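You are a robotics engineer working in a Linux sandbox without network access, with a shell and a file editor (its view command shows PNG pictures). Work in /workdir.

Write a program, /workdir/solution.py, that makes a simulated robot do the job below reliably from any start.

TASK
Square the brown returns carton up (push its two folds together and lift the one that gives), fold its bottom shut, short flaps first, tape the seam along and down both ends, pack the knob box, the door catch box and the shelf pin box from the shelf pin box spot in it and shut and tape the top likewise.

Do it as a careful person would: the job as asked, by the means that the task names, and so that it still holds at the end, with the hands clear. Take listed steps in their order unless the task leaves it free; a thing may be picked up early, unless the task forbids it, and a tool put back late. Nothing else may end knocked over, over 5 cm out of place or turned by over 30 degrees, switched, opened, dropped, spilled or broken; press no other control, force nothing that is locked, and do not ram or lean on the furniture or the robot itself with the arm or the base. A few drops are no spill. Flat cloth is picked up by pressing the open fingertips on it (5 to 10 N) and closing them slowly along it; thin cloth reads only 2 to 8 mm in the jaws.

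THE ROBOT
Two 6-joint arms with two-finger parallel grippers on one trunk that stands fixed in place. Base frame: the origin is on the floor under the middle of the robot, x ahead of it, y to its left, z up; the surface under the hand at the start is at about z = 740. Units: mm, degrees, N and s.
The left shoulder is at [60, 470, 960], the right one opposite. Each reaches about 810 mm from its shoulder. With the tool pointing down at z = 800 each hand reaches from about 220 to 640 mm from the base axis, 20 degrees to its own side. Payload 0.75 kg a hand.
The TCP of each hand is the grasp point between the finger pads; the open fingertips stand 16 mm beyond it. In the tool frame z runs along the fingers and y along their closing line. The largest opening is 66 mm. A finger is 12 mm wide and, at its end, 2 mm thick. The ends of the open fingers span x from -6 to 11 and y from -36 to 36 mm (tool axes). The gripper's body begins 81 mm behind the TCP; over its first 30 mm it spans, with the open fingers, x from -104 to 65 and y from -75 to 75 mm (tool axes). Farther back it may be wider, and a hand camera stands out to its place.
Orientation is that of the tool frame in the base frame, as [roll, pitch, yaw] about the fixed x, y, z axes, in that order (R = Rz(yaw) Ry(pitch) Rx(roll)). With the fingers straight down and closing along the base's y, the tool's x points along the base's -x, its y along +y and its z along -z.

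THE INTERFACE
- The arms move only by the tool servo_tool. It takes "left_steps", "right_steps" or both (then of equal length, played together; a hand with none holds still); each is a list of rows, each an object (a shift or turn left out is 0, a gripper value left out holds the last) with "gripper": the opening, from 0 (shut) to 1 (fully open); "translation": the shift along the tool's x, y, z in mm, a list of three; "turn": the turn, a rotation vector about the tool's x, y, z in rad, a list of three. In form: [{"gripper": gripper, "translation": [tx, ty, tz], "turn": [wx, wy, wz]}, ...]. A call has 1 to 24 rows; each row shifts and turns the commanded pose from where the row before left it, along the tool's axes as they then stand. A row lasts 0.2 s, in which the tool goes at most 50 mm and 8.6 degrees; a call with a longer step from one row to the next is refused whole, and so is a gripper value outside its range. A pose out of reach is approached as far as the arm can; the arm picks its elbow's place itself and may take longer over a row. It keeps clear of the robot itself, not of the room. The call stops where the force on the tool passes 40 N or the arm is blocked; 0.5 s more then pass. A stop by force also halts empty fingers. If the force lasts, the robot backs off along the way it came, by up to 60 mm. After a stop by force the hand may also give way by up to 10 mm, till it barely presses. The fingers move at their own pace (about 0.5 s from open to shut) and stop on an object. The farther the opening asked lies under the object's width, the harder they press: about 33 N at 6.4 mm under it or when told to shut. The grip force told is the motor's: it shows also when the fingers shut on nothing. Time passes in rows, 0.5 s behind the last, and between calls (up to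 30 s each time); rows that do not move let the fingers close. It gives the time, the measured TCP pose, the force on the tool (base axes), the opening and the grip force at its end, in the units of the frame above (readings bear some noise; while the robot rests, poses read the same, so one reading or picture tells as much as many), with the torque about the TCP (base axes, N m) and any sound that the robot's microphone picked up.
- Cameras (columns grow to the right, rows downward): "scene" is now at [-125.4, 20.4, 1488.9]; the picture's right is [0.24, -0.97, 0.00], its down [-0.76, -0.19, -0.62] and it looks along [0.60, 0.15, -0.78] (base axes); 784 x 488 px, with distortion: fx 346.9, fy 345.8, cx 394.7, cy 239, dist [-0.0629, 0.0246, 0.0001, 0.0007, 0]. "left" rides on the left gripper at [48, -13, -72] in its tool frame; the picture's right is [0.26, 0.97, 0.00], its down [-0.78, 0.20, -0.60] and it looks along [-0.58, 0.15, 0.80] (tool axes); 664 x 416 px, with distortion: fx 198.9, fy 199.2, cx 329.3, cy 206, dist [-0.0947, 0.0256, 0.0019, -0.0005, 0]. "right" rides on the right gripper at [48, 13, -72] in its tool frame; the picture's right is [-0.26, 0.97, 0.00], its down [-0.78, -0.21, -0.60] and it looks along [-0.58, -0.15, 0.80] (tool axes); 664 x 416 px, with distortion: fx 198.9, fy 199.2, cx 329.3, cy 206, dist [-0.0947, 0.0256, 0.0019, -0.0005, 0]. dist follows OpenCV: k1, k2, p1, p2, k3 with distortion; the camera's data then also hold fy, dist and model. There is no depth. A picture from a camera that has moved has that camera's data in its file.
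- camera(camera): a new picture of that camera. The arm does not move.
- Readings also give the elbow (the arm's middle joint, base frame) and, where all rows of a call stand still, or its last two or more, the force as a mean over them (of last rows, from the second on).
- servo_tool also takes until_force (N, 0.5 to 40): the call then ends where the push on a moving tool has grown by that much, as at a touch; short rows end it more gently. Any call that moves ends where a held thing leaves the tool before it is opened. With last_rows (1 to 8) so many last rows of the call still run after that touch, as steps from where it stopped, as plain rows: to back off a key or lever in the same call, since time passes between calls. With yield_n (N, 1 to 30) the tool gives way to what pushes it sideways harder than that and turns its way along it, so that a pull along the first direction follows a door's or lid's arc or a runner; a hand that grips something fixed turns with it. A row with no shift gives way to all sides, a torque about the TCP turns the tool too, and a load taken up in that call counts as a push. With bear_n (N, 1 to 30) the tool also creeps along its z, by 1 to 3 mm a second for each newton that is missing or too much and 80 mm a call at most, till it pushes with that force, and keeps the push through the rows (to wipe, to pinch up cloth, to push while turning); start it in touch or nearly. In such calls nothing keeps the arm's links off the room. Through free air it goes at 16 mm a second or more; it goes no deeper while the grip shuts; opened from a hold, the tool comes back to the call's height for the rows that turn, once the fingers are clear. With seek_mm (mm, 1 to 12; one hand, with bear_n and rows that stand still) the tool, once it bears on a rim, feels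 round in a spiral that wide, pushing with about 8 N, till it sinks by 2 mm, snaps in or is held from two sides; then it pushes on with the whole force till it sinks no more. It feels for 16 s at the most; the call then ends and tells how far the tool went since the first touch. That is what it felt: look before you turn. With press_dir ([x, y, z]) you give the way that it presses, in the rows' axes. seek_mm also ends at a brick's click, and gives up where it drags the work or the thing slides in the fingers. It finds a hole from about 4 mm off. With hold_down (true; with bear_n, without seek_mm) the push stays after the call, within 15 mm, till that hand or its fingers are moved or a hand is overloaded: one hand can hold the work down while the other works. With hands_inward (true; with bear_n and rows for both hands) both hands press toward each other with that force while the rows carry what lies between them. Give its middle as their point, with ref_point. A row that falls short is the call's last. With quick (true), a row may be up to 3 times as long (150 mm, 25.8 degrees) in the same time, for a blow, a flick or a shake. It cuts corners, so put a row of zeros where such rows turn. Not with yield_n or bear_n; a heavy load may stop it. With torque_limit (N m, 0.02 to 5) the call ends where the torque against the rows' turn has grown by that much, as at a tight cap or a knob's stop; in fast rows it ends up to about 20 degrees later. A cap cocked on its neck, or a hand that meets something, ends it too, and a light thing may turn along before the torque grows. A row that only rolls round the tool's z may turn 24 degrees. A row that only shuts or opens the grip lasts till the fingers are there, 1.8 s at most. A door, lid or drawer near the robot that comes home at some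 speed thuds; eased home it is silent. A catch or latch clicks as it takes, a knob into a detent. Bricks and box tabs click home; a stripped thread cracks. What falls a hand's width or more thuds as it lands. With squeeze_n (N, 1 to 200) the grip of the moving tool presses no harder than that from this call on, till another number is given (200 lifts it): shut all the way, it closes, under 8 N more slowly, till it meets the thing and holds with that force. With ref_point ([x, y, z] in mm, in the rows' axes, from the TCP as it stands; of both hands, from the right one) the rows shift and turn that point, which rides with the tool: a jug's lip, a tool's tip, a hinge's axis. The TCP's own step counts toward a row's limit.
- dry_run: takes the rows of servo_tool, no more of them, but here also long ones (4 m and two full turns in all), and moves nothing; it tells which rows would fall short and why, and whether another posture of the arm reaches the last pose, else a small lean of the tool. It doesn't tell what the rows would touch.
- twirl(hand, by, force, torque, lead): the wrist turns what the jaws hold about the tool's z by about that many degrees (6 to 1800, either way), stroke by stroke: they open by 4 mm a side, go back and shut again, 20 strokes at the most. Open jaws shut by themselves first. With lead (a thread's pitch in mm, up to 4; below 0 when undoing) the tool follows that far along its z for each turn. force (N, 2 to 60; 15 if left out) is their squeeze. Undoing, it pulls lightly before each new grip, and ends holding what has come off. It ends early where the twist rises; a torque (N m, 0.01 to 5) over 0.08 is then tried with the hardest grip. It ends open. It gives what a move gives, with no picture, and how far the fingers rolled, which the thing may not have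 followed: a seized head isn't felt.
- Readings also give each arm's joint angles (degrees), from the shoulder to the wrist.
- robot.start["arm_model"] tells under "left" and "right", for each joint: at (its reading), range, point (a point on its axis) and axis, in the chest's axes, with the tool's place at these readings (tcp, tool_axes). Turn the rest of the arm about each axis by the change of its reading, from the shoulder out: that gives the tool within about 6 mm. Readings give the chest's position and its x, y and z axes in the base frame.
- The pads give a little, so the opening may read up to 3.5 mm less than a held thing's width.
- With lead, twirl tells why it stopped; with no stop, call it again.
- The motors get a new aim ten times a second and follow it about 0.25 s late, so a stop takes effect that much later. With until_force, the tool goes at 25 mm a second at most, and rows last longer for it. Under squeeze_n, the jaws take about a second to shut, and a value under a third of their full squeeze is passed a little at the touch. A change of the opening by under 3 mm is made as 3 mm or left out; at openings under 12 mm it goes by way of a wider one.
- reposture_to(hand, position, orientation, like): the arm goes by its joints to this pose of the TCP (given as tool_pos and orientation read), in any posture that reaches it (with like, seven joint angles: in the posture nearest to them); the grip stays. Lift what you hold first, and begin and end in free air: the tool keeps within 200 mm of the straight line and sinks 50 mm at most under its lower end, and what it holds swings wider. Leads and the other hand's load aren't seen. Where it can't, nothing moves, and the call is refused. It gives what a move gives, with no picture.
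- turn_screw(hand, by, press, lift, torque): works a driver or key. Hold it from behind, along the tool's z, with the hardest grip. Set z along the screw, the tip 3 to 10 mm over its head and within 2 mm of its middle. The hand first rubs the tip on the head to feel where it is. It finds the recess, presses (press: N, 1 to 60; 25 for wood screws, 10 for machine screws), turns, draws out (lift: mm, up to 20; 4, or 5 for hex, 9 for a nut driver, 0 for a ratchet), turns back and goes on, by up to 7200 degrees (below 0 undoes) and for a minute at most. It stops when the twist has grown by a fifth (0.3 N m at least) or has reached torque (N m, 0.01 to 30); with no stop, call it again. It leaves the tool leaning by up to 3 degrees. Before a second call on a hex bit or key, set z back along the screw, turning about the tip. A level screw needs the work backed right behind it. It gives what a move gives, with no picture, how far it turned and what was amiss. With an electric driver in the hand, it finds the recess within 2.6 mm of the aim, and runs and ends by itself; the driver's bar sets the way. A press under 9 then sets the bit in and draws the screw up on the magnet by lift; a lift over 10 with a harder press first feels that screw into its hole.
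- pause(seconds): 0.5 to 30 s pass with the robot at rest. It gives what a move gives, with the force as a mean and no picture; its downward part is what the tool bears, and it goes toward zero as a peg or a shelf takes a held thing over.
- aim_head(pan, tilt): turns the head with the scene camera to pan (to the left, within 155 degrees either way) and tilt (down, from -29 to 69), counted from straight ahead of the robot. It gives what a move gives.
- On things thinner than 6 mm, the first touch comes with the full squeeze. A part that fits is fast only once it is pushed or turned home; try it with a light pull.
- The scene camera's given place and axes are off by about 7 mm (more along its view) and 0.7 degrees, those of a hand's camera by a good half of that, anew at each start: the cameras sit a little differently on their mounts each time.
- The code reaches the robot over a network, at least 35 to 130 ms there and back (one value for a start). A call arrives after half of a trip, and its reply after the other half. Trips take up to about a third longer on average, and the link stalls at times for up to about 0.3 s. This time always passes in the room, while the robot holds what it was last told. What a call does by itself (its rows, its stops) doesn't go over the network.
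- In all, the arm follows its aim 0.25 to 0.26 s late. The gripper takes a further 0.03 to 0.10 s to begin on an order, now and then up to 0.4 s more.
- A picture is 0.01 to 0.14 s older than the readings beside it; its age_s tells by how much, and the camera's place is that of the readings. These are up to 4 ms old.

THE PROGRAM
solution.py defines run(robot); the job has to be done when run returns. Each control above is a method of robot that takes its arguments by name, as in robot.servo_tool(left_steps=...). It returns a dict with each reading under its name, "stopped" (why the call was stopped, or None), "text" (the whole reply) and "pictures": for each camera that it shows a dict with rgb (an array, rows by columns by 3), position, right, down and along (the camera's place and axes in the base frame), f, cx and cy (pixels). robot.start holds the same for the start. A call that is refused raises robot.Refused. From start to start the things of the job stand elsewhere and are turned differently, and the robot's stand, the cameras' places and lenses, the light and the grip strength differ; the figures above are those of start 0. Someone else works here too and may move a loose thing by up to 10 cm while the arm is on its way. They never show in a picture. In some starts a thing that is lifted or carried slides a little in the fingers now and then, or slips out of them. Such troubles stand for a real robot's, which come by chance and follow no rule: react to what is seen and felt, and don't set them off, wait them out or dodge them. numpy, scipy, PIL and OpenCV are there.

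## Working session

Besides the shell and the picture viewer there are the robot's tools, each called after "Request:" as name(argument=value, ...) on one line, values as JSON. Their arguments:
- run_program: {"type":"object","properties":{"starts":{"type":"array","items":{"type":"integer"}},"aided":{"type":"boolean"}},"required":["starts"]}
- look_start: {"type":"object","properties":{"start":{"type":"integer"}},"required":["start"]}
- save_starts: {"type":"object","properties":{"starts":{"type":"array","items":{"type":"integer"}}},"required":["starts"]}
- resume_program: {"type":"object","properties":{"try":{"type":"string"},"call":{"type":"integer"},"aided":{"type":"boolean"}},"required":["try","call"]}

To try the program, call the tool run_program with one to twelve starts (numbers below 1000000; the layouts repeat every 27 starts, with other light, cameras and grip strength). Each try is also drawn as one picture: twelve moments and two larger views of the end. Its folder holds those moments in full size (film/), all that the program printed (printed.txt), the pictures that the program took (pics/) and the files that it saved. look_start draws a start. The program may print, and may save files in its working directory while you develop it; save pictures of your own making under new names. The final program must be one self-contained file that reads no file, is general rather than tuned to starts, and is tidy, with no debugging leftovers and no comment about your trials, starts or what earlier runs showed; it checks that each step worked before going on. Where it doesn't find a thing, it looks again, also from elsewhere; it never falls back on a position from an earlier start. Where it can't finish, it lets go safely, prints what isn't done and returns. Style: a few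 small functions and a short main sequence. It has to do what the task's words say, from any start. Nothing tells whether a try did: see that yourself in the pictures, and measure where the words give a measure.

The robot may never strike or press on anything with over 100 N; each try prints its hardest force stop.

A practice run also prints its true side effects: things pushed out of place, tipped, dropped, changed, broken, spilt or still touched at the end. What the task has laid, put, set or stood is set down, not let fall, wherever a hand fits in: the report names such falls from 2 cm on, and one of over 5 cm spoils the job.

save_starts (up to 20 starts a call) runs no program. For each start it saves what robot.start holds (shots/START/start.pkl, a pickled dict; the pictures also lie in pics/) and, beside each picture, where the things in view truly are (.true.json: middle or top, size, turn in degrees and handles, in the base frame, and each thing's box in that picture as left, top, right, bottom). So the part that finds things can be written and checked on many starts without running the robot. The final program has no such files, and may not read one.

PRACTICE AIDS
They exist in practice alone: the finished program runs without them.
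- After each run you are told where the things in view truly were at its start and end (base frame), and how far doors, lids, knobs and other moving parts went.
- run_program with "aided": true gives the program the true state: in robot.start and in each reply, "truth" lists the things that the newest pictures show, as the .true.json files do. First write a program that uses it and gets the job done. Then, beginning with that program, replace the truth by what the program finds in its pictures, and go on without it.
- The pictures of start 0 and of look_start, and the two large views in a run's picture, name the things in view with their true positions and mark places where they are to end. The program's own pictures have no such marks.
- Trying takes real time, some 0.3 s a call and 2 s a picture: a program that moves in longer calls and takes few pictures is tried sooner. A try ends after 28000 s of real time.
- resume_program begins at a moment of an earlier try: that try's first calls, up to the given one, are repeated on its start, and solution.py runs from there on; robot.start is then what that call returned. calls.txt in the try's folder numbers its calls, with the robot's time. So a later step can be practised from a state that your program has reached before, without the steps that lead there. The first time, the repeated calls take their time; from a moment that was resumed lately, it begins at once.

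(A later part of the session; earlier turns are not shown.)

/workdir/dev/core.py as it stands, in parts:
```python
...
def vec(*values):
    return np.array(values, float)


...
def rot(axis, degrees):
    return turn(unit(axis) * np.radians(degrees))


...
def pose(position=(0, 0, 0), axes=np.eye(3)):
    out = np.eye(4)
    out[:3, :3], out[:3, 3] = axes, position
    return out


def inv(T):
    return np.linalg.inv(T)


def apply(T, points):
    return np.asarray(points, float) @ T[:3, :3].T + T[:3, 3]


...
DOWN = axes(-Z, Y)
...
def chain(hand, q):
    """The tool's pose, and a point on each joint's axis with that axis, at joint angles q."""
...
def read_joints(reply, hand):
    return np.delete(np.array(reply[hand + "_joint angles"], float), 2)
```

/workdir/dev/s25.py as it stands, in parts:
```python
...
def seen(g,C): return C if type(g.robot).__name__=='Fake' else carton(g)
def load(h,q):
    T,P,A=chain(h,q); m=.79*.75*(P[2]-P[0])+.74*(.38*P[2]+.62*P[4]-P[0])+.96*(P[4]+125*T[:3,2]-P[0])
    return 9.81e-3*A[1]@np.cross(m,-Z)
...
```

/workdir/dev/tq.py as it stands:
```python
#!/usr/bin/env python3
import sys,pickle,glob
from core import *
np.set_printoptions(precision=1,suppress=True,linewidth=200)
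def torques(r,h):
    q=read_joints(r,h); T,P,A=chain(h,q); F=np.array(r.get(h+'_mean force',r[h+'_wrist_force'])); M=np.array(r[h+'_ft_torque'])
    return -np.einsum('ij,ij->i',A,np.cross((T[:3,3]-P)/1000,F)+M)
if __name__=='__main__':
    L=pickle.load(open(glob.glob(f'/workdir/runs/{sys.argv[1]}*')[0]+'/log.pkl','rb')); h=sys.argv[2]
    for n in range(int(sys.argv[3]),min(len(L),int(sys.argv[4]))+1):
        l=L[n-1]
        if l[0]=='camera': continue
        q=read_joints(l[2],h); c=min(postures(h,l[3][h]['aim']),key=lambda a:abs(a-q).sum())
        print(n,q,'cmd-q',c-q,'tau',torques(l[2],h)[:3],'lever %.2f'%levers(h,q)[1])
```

View /workdir/pics/m.png

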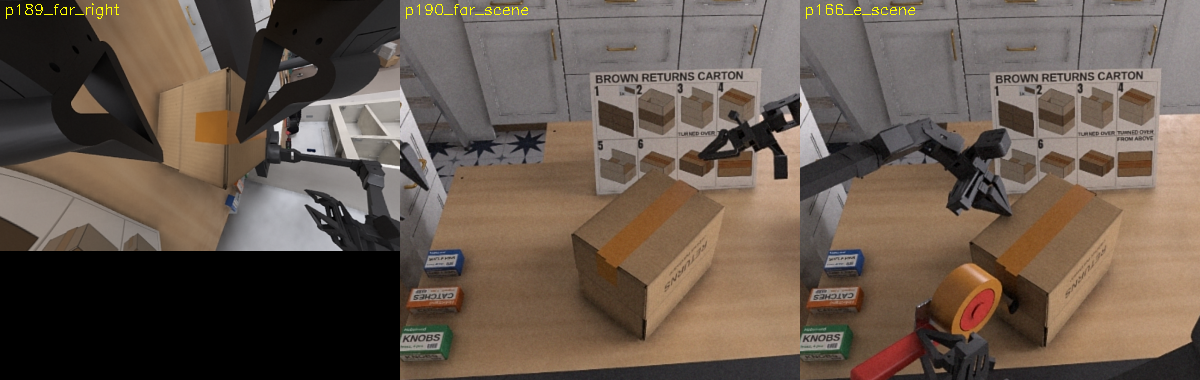

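```bash
cd /workdir/dev; cat > an10.py <<'E'
from tq import *
np.set_printoptions(precision=2,suppress=True,linewidth=200)
def grav(h,q,gun):
    T,P,A=chain(h,q); pts=[(.79,P[0]+.75*(P[2]-P[0]),1),(.74,.38*P[2]+.62*P[4],2),(.96,P[4]+125*T[:3,2],4),(.25,gun,5)]
    return np.array([sum(9.81e-3*m*A[j]@np.cross(p-P[j],-Z) for m,p,k in pts if k>=j) for j in range(6)])
D=[]; seen=set()
for gi,runs in enumerate((('024',),('029',),('030',),('031','032','033'),('034','035','036','037','038'))):
  for run in runs:
    L=pickle.load(open(glob.glob(f'/workdir/runs/{run}*')[0]+'/log.pkl','rb'))
    for n,l in enumerate(L):
        r=l[2]; t=[t for t in r.get('truth') or [] if 'gun' in t['name']]
        if not t or l[0]=='camera' or r['right_grip_width']!=21.8 or r.get('stopped'): continue
        q=read_joints(r,'right')
        if tuple(q) in seen: continue
        seen.add(tuple(q)); t=t[0]; a=l[3]['right']
        D.append((gi,q,np.array([t['centre'],t['handles'][0]]),grav('right',q,np.array(t['centre'])),a['lag'],run,n+1))
print(len(D))
def fit(name,feat):
    F=np.array([feat(d) for d in D]); k=F.shape[2]
    def res(p):
        o=[]
        for d,f in zip(D,F):
            T=chain('right',d[1]+f@p[:k])[0]; g=p[k+3*d[0]:k+3*d[0]+3]; fl=rot(Z,180*(d[0]==4))@DOWN
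            G=T@inv(pose(vec(-45,-17,-7)-fl@vec(2,0,16),fl))@pose((g[0],p[-1],g[1]),rot(Y,g[2]))
            o.append((apply(G,[(0,0,0),(-93.5,-17,0)])-d[2]).ravel())
        return np.r_[np.concatenate(o),p*.05]
    s=least_squares(res,np.zeros(k+16),loss='soft_l1'); r=s.fun[:6*len(D)]
    print(name,'rms %.2f'%r.std(),s.x[:k],'y',s.x[-1].round(1)); return s
I=np.eye(6)
fit('offs',lambda d:I)
fit('offs+comp',lambda d:np.c_[I,np.diag(d[3])[:,1:5]])
fit('offs+sign',lambda d:np.c_[I,np.diag(np.tanh(d[3]/.1))[:,3:]])
fit('offs+lag',lambda d:np.c_[I,np.diag(d[4])])
fit('offs+scale',lambda d:np.c_[I,np.diag(d[1]/100)])
s=fit('offs+sincos',lambda d:np.c_[I,np.diag(np.sin(np.radians(d[1]))),np.diag(np.cos(np.radians(d[1])))])
E
python3 an10.py
```

```text
107
offs rms 1.28 [-0.7   0.24 -0.46  1.89  1.26 -0.52] y 1.4
offs+comp rms 1.19 [-0.68  0.4  -0.84  1.97  1.19 -0.49 -0.02  0.09  0.27  0.05] y 1.6
offs+sign rms 1.28 [-0.7   0.24 -0.47  1.89  1.26 -0.89  0.01 -0.    0.68] y 1.4
offs+lag rms 1.26 [-0.69  0.25 -0.48  1.9   1.26 -0.48 -0.01  0.01  0.04  0.02 -0.01  0.16] y 1.4
offs+scale rms 1.07 [-0.55  0.59 -0.4   1.99  1.17 -0.29 -0.42 -0.73 -0.24 -0.52 -0.25 -0.14] y 1.4
offs+sincos rms 1.05 [-0.61  1.03 -0.59  1.68  1.01 -0.13 -0.29 -0.58 -0.09 -0.13 -0.   -0.2   0.05 -0.36  0.1   0.42  0.23 -0.38] y 1.2
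```

```bash
cd /workdir/dev; cat cam.py off.py an3.py; python3 - <<'E'
import cv2,glob,numpy as np
ims=[cv2.resize(cv2.imread(glob.glob(f'/workdir/shots/{i}/pics/*scene.png')[0])[60:440,130:784],(218,127),interpolation=cv2.INTER_AREA) for i in range(27)]
for i,m in enumerate(ims): cv2.putText(m,str(i),(3,14),0,.5,(0,255,255),1)
ims+=[ims[0]*0]*3
cv2.imwrite('../pics/m.png',np.vstack([np.hstack(ims[i:i+6]) for i in range(0,30,6)]))
E
```

```text
def lens(pic):
    return np.array([[pic["f"], 0, pic["cx"]], [0, pic["fy"], pic["cy"]], [0, 0, 1]]), np.asarray(pic["dist"], float)


def told_pose(pic):
    R = np.column_stack([pic["right"], pic["down"], pic["along"]])
    return pose(pic["position"], Rotation.from_matrix(R).as_matrix())


def sight(pic, pixels):
    """Unit rays through these pixels, in the camera's frame."""
    flat = cv2.undistortPointsIter(np.asarray(pixels, float).reshape(-1, 1, 2), *lens(pic), None, None,
                                   (cv2.TERM_CRITERIA_COUNT, 30, 0)).reshape(-1, 2)
    rays = np.column_stack([flat, np.ones(len(flat))])
    return rays / np.linalg.norm(rays, axis=1, keepdims=True)


def project(pic, points):
    local = (np.asarray(points, float) - pic["pose"][:3, 3]) @ pic["pose"][:3, :3]
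    x, y = np.clip(np.moveaxis(local[..., :2], -1, 0) / np.maximum(local[..., 2], 1), -2.5, 2.5)
    k1, k2, p1, p2, k3 = pic["dist"]
    r2 = x * x + y * y
    gain = 1 + r2 * (k1 + r2 * (k2 + r2 * k3))
    return np.stack([pic["cx"] + pic["f"] * (x * gain + 2 * p1 * x * y + p2 * (r2 + 2 * x * x)),
                     pic["cy"] + pic["fy"] * (y * gain + 2 * p2 * x * y + p1 * (r2 + 2 * y * y))], -1)


def on_level(pic, pixels, height):
    rays = sight(pic, pixels) @ pic["pose"][:3, :3].T
    eye = pic["pose"][:3, 3]
    return eye + rays * ((height - eye[2]) / rays[:, 2:])


import sys,os
for f in ('core.py','cam.py','rig.py'): exec(open('/workdir/dev/'+f).read())
def load(run):
    import glob
    d=glob.glob(f'/workdir/runs/{run}*')[0]
    P=pickle.load(open(d+'/pics.pkl','rb'))
    for p in P:
        p['rgb']=cv2.imread(d+'/'+p['file'])[:,:,::-1].copy()
        if 'pose' not in p: p['pose']=told_pose(p)
    return P
def shot(s):
    p=pickle.load(open(f'/workdir/shots/{s}/start.pkl','rb'))['pictures']['scene']; p['pose']=told_pose(p); return p
def topview(p,z=740,xr=(100,1000),yr=(-900,650),mm=3,grid=100):
    xs=np.arange(xr[1],xr[0],-mm); ys=np.arange(yr[1],yr[0],-mm)
    G=np.stack([*np.meshgrid(xs,ys,indexing='ij'),np.full((len(xs),len(ys)),z)],-1)
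    uv=project(p,G).astype(np.float32); im=cv2.remap(p['rgb'],uv[...,0],uv[...,1],cv2.INTER_CUBIC)[:,:,::-1].copy()
    if grid:
      for x in range(-1000,1100,grid):
        for y in range(-1000,1000,grid):
            cv2.circle(im,(int(round((yr[1]-y)/mm)),int(round((xr[1]-x)/mm))),2 if (x,y)==(400,0) else 1,(255,0,0),-1)
    return im
def sheet(ims,cols,name='m'):
    ims=list(ims)
    while len(ims)%cols: ims.append(0*ims[0])
    cv2.imwrite(f'/workdir/pics/{name}.png',np.vstack([np.hstack(ims[r:r+cols]) for r in range(0,len(ims),cols)]))
ERR25={'left':vec(0,-.16,-.05,-.17,-1.15,3.15),'right':vec(0,-.13,0,1.52,1.5,-.37)}
def fix25(p):
    h=p['camera']
    if h in ERR25:
        q=p['joints'][h]; p['pose']=chain(h,q+ERR25[h])[0]@inv(chain(h,q)[0])@told_pose(p)
    return p
from off import *
np.set_printoptions(precision=2)
def epi(C,M):
    i,j=M[:,0].astype(int),M[:,1].astype(int)
    a=np.einsum('nij,nj->ni',C[i,:3,:3],M[:,2:5]); b=np.einsum('nij,nj->ni',C[j,:3,:3],M[:,5:8]); t=C[j,:3,3]-C[i,:3,3]
    ta,tb=np.cross(t,a),np.cross(t,b)
    return 200*np.sum(ta*b,1)/np.sqrt(np.sum(ta*ta+tb*tb,1))
for run in ('006_start25','006_start3'):
  for h in HANDS:
    M,Q,mount=pickle.load(open(f'/tmp/ba_{run}_{h}.pkl','rb')); M=M[::max(1,len(M)//5000)]
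    G=np.array([levers(h,q) for q in Q])
    def cams(x):
        m=mount@pose(x[6:9],turn(np.radians(x[9:12])))
        return np.array([chain(h,q+x[:6]+x[12:18]*g+x[18:24]*np.tanh(g/.01))[0]@m for q,g in zip(Q,G)])
    for name,sig in (('off',np.r_[[3]*6,[3]*3,[.3]*3,[1e-4]*12]),('flex',np.r_[[3]*6,[3]*3,[.3]*3,[10]*6,[1e-4]*6]),('back',np.r_[[3]*6,[3]*3,[.3]*3,[10]*6,[1]*6])):
        s=least_squares(lambda u:np.r_[epi(cams(u*sig),M),u*.5],np.zeros(24),loss='soft_l1',f_scale=.3,max_nfev=40)
        x=s.x*sig
        print(run,h,name,'%.3f -> %.3f'%(np.median(abs(epi(cams(0*x),M))),np.median(abs(epi(cams(x),M)))),x[:6],x[6:12],x[12:18],x[18:])
    D=np.array([np.r_[(c@inv(mount@pose(x[6:9],turn(np.radians(x[9:12])))))[:3,3]-chain(h,q)[0][:3,3],np.degrees(rotvec(c[:3,:3]@(chain(h,q)[0]@mount)[:3,:3].T))] for c,q in zip(cams(x),Q)])
    print(D.mean(0),D.std(0))
```

View /workdir/pics/m.png

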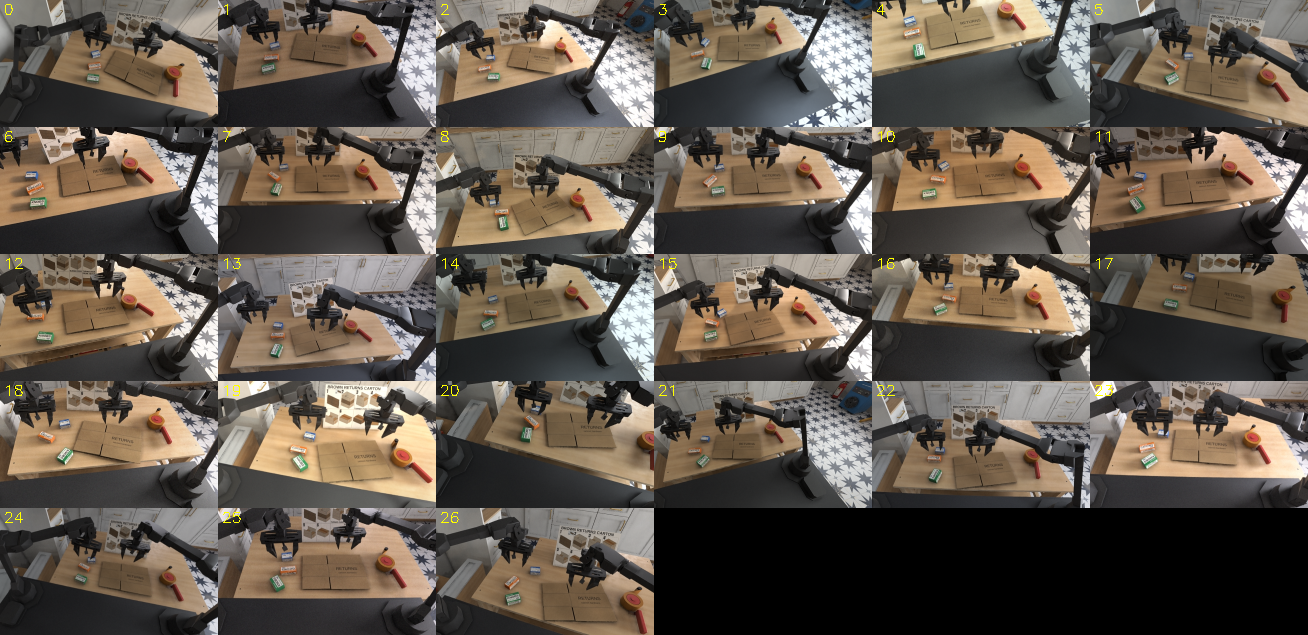

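```bash
cd /workdir/dev; python3 - <<'E'
import json,glob,numpy as np,pickle
for i in range(27):
    T={}
    for f in glob.glob(f'/workdir/shots/{i}/pics/*.true.json'):
        d=json.load(open(f)); d=d if isinstance(d,list) else d.get('things',d)
        T.update({t['name']:t for t in d})
    s=pickle.load(open(f'/workdir/shots/{i}/start.pkl','rb')); p=s['pictures']['scene']; l=T.get('carton leaflet',{})
    if i%2==0: print(i,l.get('centre'),l.get('size'),l.get('tilt'),'f',p['f'],s['pictures']['left']['f'],p['rgb'].shape[:2],np.round(p['position']),np.round(s['left_tool_pos']),np.round(s['right_tool_pos']))
print(p.keys())
E
cat e5.py e8.py e12.py e13.py
```

```text
0 [779.0, -221.0, 873.0] [420.0, 193.0, 265.0] 0 f 346.9 198.9 (488, 784) [-125.   20. 1489.] [ 344.   85. 1022.] [ 375. -186.  998.]
2 None None None f 313.5 198.9 (488, 784) [-129.  -22. 1494.] [ 341.   95. 1014.] [ 363. -207. 1046.]
4 None None None f 419.6 198.9 (488, 784) [-143.  -16. 1478.] [ 321.  151. 1063.] [ 338. -103.  999.]
6 None None None f 428.6 198.9 (488, 784) [-132.  -16. 1489.] [ 354.  222. 1049.] [ 332. -124. 1013.]
8 None None None f 359.1 198.9 (488, 784) [-119.  -11. 1507.] [328. 133. 998.] [ 324. -144. 1041.]
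10 None None None f 398.4 198.9 (488, 784) [-133.   -6. 1486.] [327. 135. 989.] [ 325. -140. 1059.]
12 None None None f 436.2 198.9 (488, 784) [-126.  -19. 1497.] [ 340.   98. 1009.] [ 359. -215. 1038.]
14 None None None f 343.5 198.9 (488, 784) [-134.  -15. 1486.] [ 320.  154. 1051.] [ 322. -146. 1033.]
16 None None None f 362.7 198.9 (488, 784) [-134.    7. 1485.] [ 315.  162. 1046.] [ 270. -107. 1070.]
18 None None None f 430.2 198.9 (488, 784) [-128.   -8. 1492.] [ 322.  147. 1052.] [ 376. -183.  980.]
20 None None None f 433.9 198.9 (488, 784) [-135.   22. 1487.] [ 329.  133. 1003.] [ 320. -151. 1032.]
22 None None None f 383.3 198.9 (488, 784) [-117.    3. 1506.] [380. 176. 990.] [344. -81. 988.]
24 None None None f 317.9 198.9 (488, 784) [-129.   18. 1493.] [ 269.  110. 1062.] [ 332. -126. 1042.]
26 None None None f 432.7 198.9 (488, 784) [-124.   28. 1504.] [ 350.  230. 1051.] [ 344.  -84. 1009.]
dict_keys(['position', 'right', 'down', 'along', 'f', 'cx', 'cy', 'fy', 'dist', 'model', 'age_s', 'rgb'])
def main(g):
    cal25(g)
    g.call('aim_head',pan=-5,tilt=48)
    g.jump('left',pose((350,200,950),DOWN)); g.jump('right',pose((400,-330,950),DOWN))
    for n,x in (('knob box',290),('door catch box',385),('shelf pin box',480)):
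        t=g.truth[n]; yaw=(t['yaw']+130)%180-130; R=rot(Z,yaw)@DOWN; c=vec(*t['centre'][:2],750)
        g.go(left=[tip(c+(0,0,80),R)],grip=1); g.go(left=tip(c,R),speed=80)
        g.go(left=W(g,'left'),grip=0,squeeze_n=14,settle=3)
        g.go(left=tip(c+(0,0,70),R),settle=3,tag=n)
        R=rot(Z,-90)@DOWN
        g.go(left=[tip((x,355,820),R),tip((x,355,751),R)]); g.go(left=W(g,'left'),grip=1); g.go(left=W(g,'left',(0,0,80)))
    A=lambda y,z: tip((410,y,z),rot(X,-25)@DOWN); B=lambda y,z: tip((410,y,z),rot(X,10)@DOWN)
    g.go(left=A(-30,800),right=B(-350,800),grip=0,squeeze_n=200)
    g.go(left=A(-30,744),right=B(-350,744),speed=50,settle=2); snap(g,'press')
    g.go(left=shifted(A(170,744),(-30,0,0)),right=shifted(B(-150,744),(-30,0,0)),speed=80,settle=2); snap(g,'drag')
    g.go(left=W(g,'left',(0,0,60)),right=W(g,'right',(0,0,60))); snap(g,'up')
def main(g):
    cal25(g); g.resume('008',32); snap(g,'s')
    a,b=folds(g)
    L=lambda y,z=743.5,t=30: tip((a[0],a[1]+y,z),rot(X,-t)@DOWN,-2)
    Rr=lambda y,z=749,t=25: tip((b[0],b[1]+y,z),rot(X,t)@DOWN,2)
    g.jump('left',L(10,800)); g.jump('right',Rr(-10,800))
    g.go(left=L(10),right=Rr(-10),speed=60)
    def sq(f,up=0): return {'left':vec(0,-f,f*up),'right':vec(0,f,-f*up)}
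    g.go(left=L(0),right=Rr(0),speed=30)
    g.go(left=L(-1),right=Rr(1),speed=2,push=sq(7),tag='f7')
    g.go(left=L(-1),right=Rr(2,780),speed=40,push=sq(8,.07),tag='lift'); g.state()
    for f in (11,14,17,20,23,26):
        g.go(left=[L(-1)]*2,right=[Rr(2,780)]*2,push=sq(f,.08),tag=f'f{f}'); say(theta(g))
        if theta(g)>5: break
    for th,f in ((20,10),(30,6),(45,4),(60,4),(75,3),(90,3)):
        c,s=np.cos(np.radians(th)),np.sin(np.radians(th)); dy=-90*(1-c)
        g.go(left=L(dy,744,30+15*(1-c)),right=Rr(dy+170*(1-c),744+170*s,25+15*(1-c)),push=sq(f,170*s/(240+170*c)),speed=60,tag=f'th{th}'); snap(g,f'th{th}')
    g.go(left=W(g,'left',(0,25,20)),right=W(g,'right',(0,-50,30)),push=sq(0),speed=60); snap(g,'rel')
    g.call('pause',seconds=5); snap(g,'rel5')
def main(g):
    cal25(g); g.resume('015',53); snap(g,'s')
    def arc(th,t=20,rad=8,tan=0,out=0):
        c,s=np.cos(np.radians(th)),np.sin(np.radians(th))
        return dict(right=tip((385.5,By-(170+out)*c,744+(170+out)*s),rot(X,t)@DOWN,2),push={'right':rad*vec(0,c,-s)+tan*vec(0,s,c)})
    By=-119
    g.go(**arc(90,tan=1),tag='rad')
    g.go(left=[W(g,'left',(0,25,20)),W(g,'left',(0,200,130))],push={'left':vec(0,0,0)}); snap(g,'one')
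    for th,rad in ((100,7),(110,5),(120,3),(130,2),(140,1.5),(145,1.5)):
        g.go(**arc(th,rad=rad,tan=1),speed=40,tag=f'{th}'); g.state()
    g.call('pause',seconds=10); snap(g,'top')
    P=np.array(g.truth['back wall']['pivot']); th=theta(g); By=P[1]+170*np.cos(np.radians(th))
    for t in np.arange(th,80,-10):
        g.go(**arc(t,rad=0,out=0 if t>115 else 6),speed=40,tag='back'); say(t,theta(g))
    g.go(**arc(70,rad=0,out=40)); snap(g,'rest'); g.call('pause',seconds=20); snap(g,'rest2')
def main(g):
    cal25(g); g.resume('025',75); snap(g,'s')
    C=pose(carton(g)[:3,3],np.column_stack([Y,Z,X])); say(C)
    c=clamp(C,40)
    for h in HANDS: g.jump(h,shifted(c[h],100*Z))
    g.go(**c,grip=1); g.go(**clamp(C,0),speed=40); g.go(**clamp(C,0,9),settle=2); snap(g,'clamp')
    at=lambda z,a,x=C[0,3]: pose((x,0,z),rot(Y,a)@C[:3,:3])
    for z,a in ((880,5),(915,30),(915,60),(895,90),(877,90)):
        g.go(**clamp(at(z,a),0,9),speed=80,tag='turn'); say(g.truth['left wall']['centre'],g.truth['left wall']['axis'])
    snap(g,'turned'); assert abs(g.truth['left wall']['axis'][2])>.95
    g.go(**clamp(at(877,90),25),speed=40); snap(g,'free')
    C=carton(g); H={h:np.array(g.truth[h+' bottom flap']['pivot']) for h in HANDS}
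    F=lambda a,r,lean,off=3:{h:flaptip(h,H[h],side(h)*C[:3,0],a,r,lean,off) for h in HANDS}
    g.go(**F(0,65,60,35),grip=0); snap(g,'pre')
    g.go(**paths([F(0,65,60,8),F(20,60,50),F(40,55,35),F(60,50,20)]),speed=50); snap(g,'f60')
    for a,r in ((80,45),(100,42),(120,40),(135,40),(150,40)):
        g.go(**F(a,r,8),speed=30); snap(g,f'f{a}')
        if g.truth['left bottom flap']['now']<a-25: break
    g.call('pause',seconds=12)
    g.go(**paths([F(120,40,8),F(90,40,8),F(90,40,8,130)]),speed=60); snap(g,'rel')
```

```bash
cd /workdir; ls; ls dev; cat dev/core.py; cat dev/cam.py
```

```text
__pycache__
dev
pics
runs
shots
solution.py
start0
an1.py
an10.py
an2.py
an3.py
an4.py
an5.py
an6.py
an7.py
an8.py
an9.py
cam.py
core.py
dry.py
e1.py
e10.py
e11.py
e12.py
e13.py
e14.py
e15.py
e16.py
e17.py
e18.py
e19.py
e2.py
e20.py
e21.py
e22.py
e23.py
e24.py
e3.py
e4.py
e5.py
e6.py
e7.py
e8.py
e9.py
kin.py
last.sh
lib0.py
mk.sh
mont.py
off.py
rig.py
rv.py
s25.py
tq.py
import cv2
import numpy as np
from scipy.optimize import least_squares
from scipy.spatial.transform import Rotation

X, Y, Z = np.eye(3)
HANDS = ("left", "right")


def vec(*values):
    return np.array(values, float)


def unit(v):
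    return np.asarray(v, float) / np.linalg.norm(v)


def turn(rotvec):
    return cv2.Rodrigues(np.asarray(rotvec, float))[0]


def rot(axis, degrees):
    return turn(unit(axis) * np.radians(degrees))


def rotvec(matrix):
    return Rotation.from_matrix(matrix).as_rotvec()


def pose(position=(0, 0, 0), axes=np.eye(3)):
    out = np.eye(4)
    out[:3, :3], out[:3, 3] = axes, position
    return out


def inv(T):
    return np.linalg.inv(T)


def apply(T, points):
    return np.asarray(points, float) @ T[:3, :3].T + T[:3, 3]


def axes(z, y):
    """Tool axes with the fingers along z and closing, as nearly as can be, along y."""
    z = unit(z)
    y = unit(y - np.dot(y, z) * z)
    return np.column_stack([np.cross(y, z), y, z])


def shifted(T, shift):
    return pose(T[:3, 3] + shift, T[:3, :3])


def between(A, B, share):
    spin = rotvec(A[:3, :3].T @ B[:3, :3])
    return pose(A[:3, 3] + share * (B[:3, 3] - A[:3, 3]), A[:3, :3] @ turn(share * spin))


def gap(A, B):
    """Distance (mm) and angle (degrees) between two poses."""
    return np.linalg.norm(A[:3, 3] - B[:3, 3]), np.degrees(np.linalg.norm(rotvec(A[:3, :3].T @ B[:3, :3])))


DOWN = axes(-Z, Y)

LINKS = (vec(0, 0, 0), vec(59.5, 0, 300), vec(0, 0, 200), vec(0, 0, 100), vec(0, 0, 104.7), vec(0, 0, 95))
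LOW, HIGH = vec(-175, -104, 2, -175, -105, -175), vec(175, 70, 178, 175, 126, 175)
PLAY = vec(0.2, 1.05, 0.55, 0.2, 0.32, 0.26)


def side(hand):
    return 1 if hand == "left" else -1


def chain(hand, q):
    """The tool's pose, and a point on each joint's axis with that axis, at joint angles q."""
    roll = -side(hand) * Z
    p, R, points, dirs = vec(60, 470 * side(hand), 960), np.eye(3), [], []
    for angle, axis, link in zip(q, (roll, Y, Y, roll, Y, roll), LINKS):
        points.append(p)
        dirs.append(R @ axis)
        R = R @ rot(axis, angle)
        p = p + R @ link
    return pose(p, R), np.array(points), np.array(dirs)


def postures(hand, T):
    """Both sets of joint angles (wrist bent either way) that reach T; none if it is too far."""
    w = T[:3, 3] - 199.7 * T[:3, 2] - vec(60, 470 * side(hand), 960)
    upper, crook = np.hypot(59.5, 300), np.arctan2(59.5, 300)
    c = (w @ w - upper ** 2 - 300 ** 2) / (600 * upper)
    if abs(c) > 1:
        return []
    bend, swing = np.arccos(c), np.arctan2(w[1], w[0])
    lift = np.arctan2(np.hypot(w[0], w[1]), w[2]) - np.arctan2(300 * np.sin(bend), upper + 300 * c) - crook
    M = (turn(swing * Z) @ turn((lift + bend + crook) * Y)).T @ T[:3, :3]
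    k = -side(hand)
    return [np.degrees([k * swing, lift, bend + crook, k * np.arctan2(s * M[1, 2], s * M[0, 2]),
                        s * np.arccos(np.clip(M[2, 2], -1, 1)), k * np.arctan2(s * M[2, 1], -s * M[2, 0])])
            for s in (1, -1)]


def room(q):
    """Degrees left to the nearest joint limit."""
    return min((q - LOW).min(), (HIGH - q).min())


def levers(hand, q):
    """The lever (m) that the hand's weight has about each joint."""
    _, points, dirs = chain(hand, q)
    return np.einsum("ij,ij->i", dirs, np.cross(points[5] - points, -Z)) / 1000


def read_pose(reply, hand):
    return pose(reply[hand + "_tool_pos"],
                Rotation.from_euler("xyz", reply[hand + "_orientation"], degrees=True).as_matrix())


def read_joints(reply, hand):
    return np.delete(np.array(reply[hand + "_joint angles"], float), 2)

def lens(pic):
    return np.array([[pic["f"], 0, pic["cx"]], [0, pic["fy"], pic["cy"]], [0, 0, 1]]), np.asarray(pic["dist"], float)


def told_pose(pic):
    R = np.column_stack([pic["right"], pic["down"], pic["along"]])
    return pose(pic["position"], Rotation.from_matrix(R).as_matrix())


def sight(pic, pixels):
    """Unit rays through these pixels, in the camera's frame."""
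    flat = cv2.undistortPointsIter(np.asarray(pixels, float).reshape(-1, 1, 2), *lens(pic), None, None,
                                   (cv2.TERM_CRITERIA_COUNT, 30, 0)).reshape(-1, 2)
    rays = np.column_stack([flat, np.ones(len(flat))])
    return rays / np.linalg.norm(rays, axis=1, keepdims=True)


def project(pic, points):
    local = (np.asarray(points, float) - pic["pose"][:3, 3]) @ pic["pose"][:3, :3]
    x, y = np.clip(np.moveaxis(local[..., :2], -1, 0) / np.maximum(local[..., 2], 1), -2.5, 2.5)
    k1, k2, p1, p2, k3 = pic["dist"]
    r2 = x * x + y * y
    gain = 1 + r2 * (k1 + r2 * (k2 + r2 * k3))
    return np.stack([pic["cx"] + pic["f"] * (x * gain + 2 * p1 * x * y + p2 * (r2 + 2 * x * x)),
                     pic["cy"] + pic["fy"] * (y * gain + 2 * p2 * x * y + p1 * (r2 + 2 * y * y))], -1)


def on_level(pic, pixels, height):
    rays = sight(pic, pixels) @ pic["pose"][:3, :3].T
    eye = pic["pose"][:3, 3]
    return eye + rays * ((height - eye[2]) / rays[:, 2:])
```

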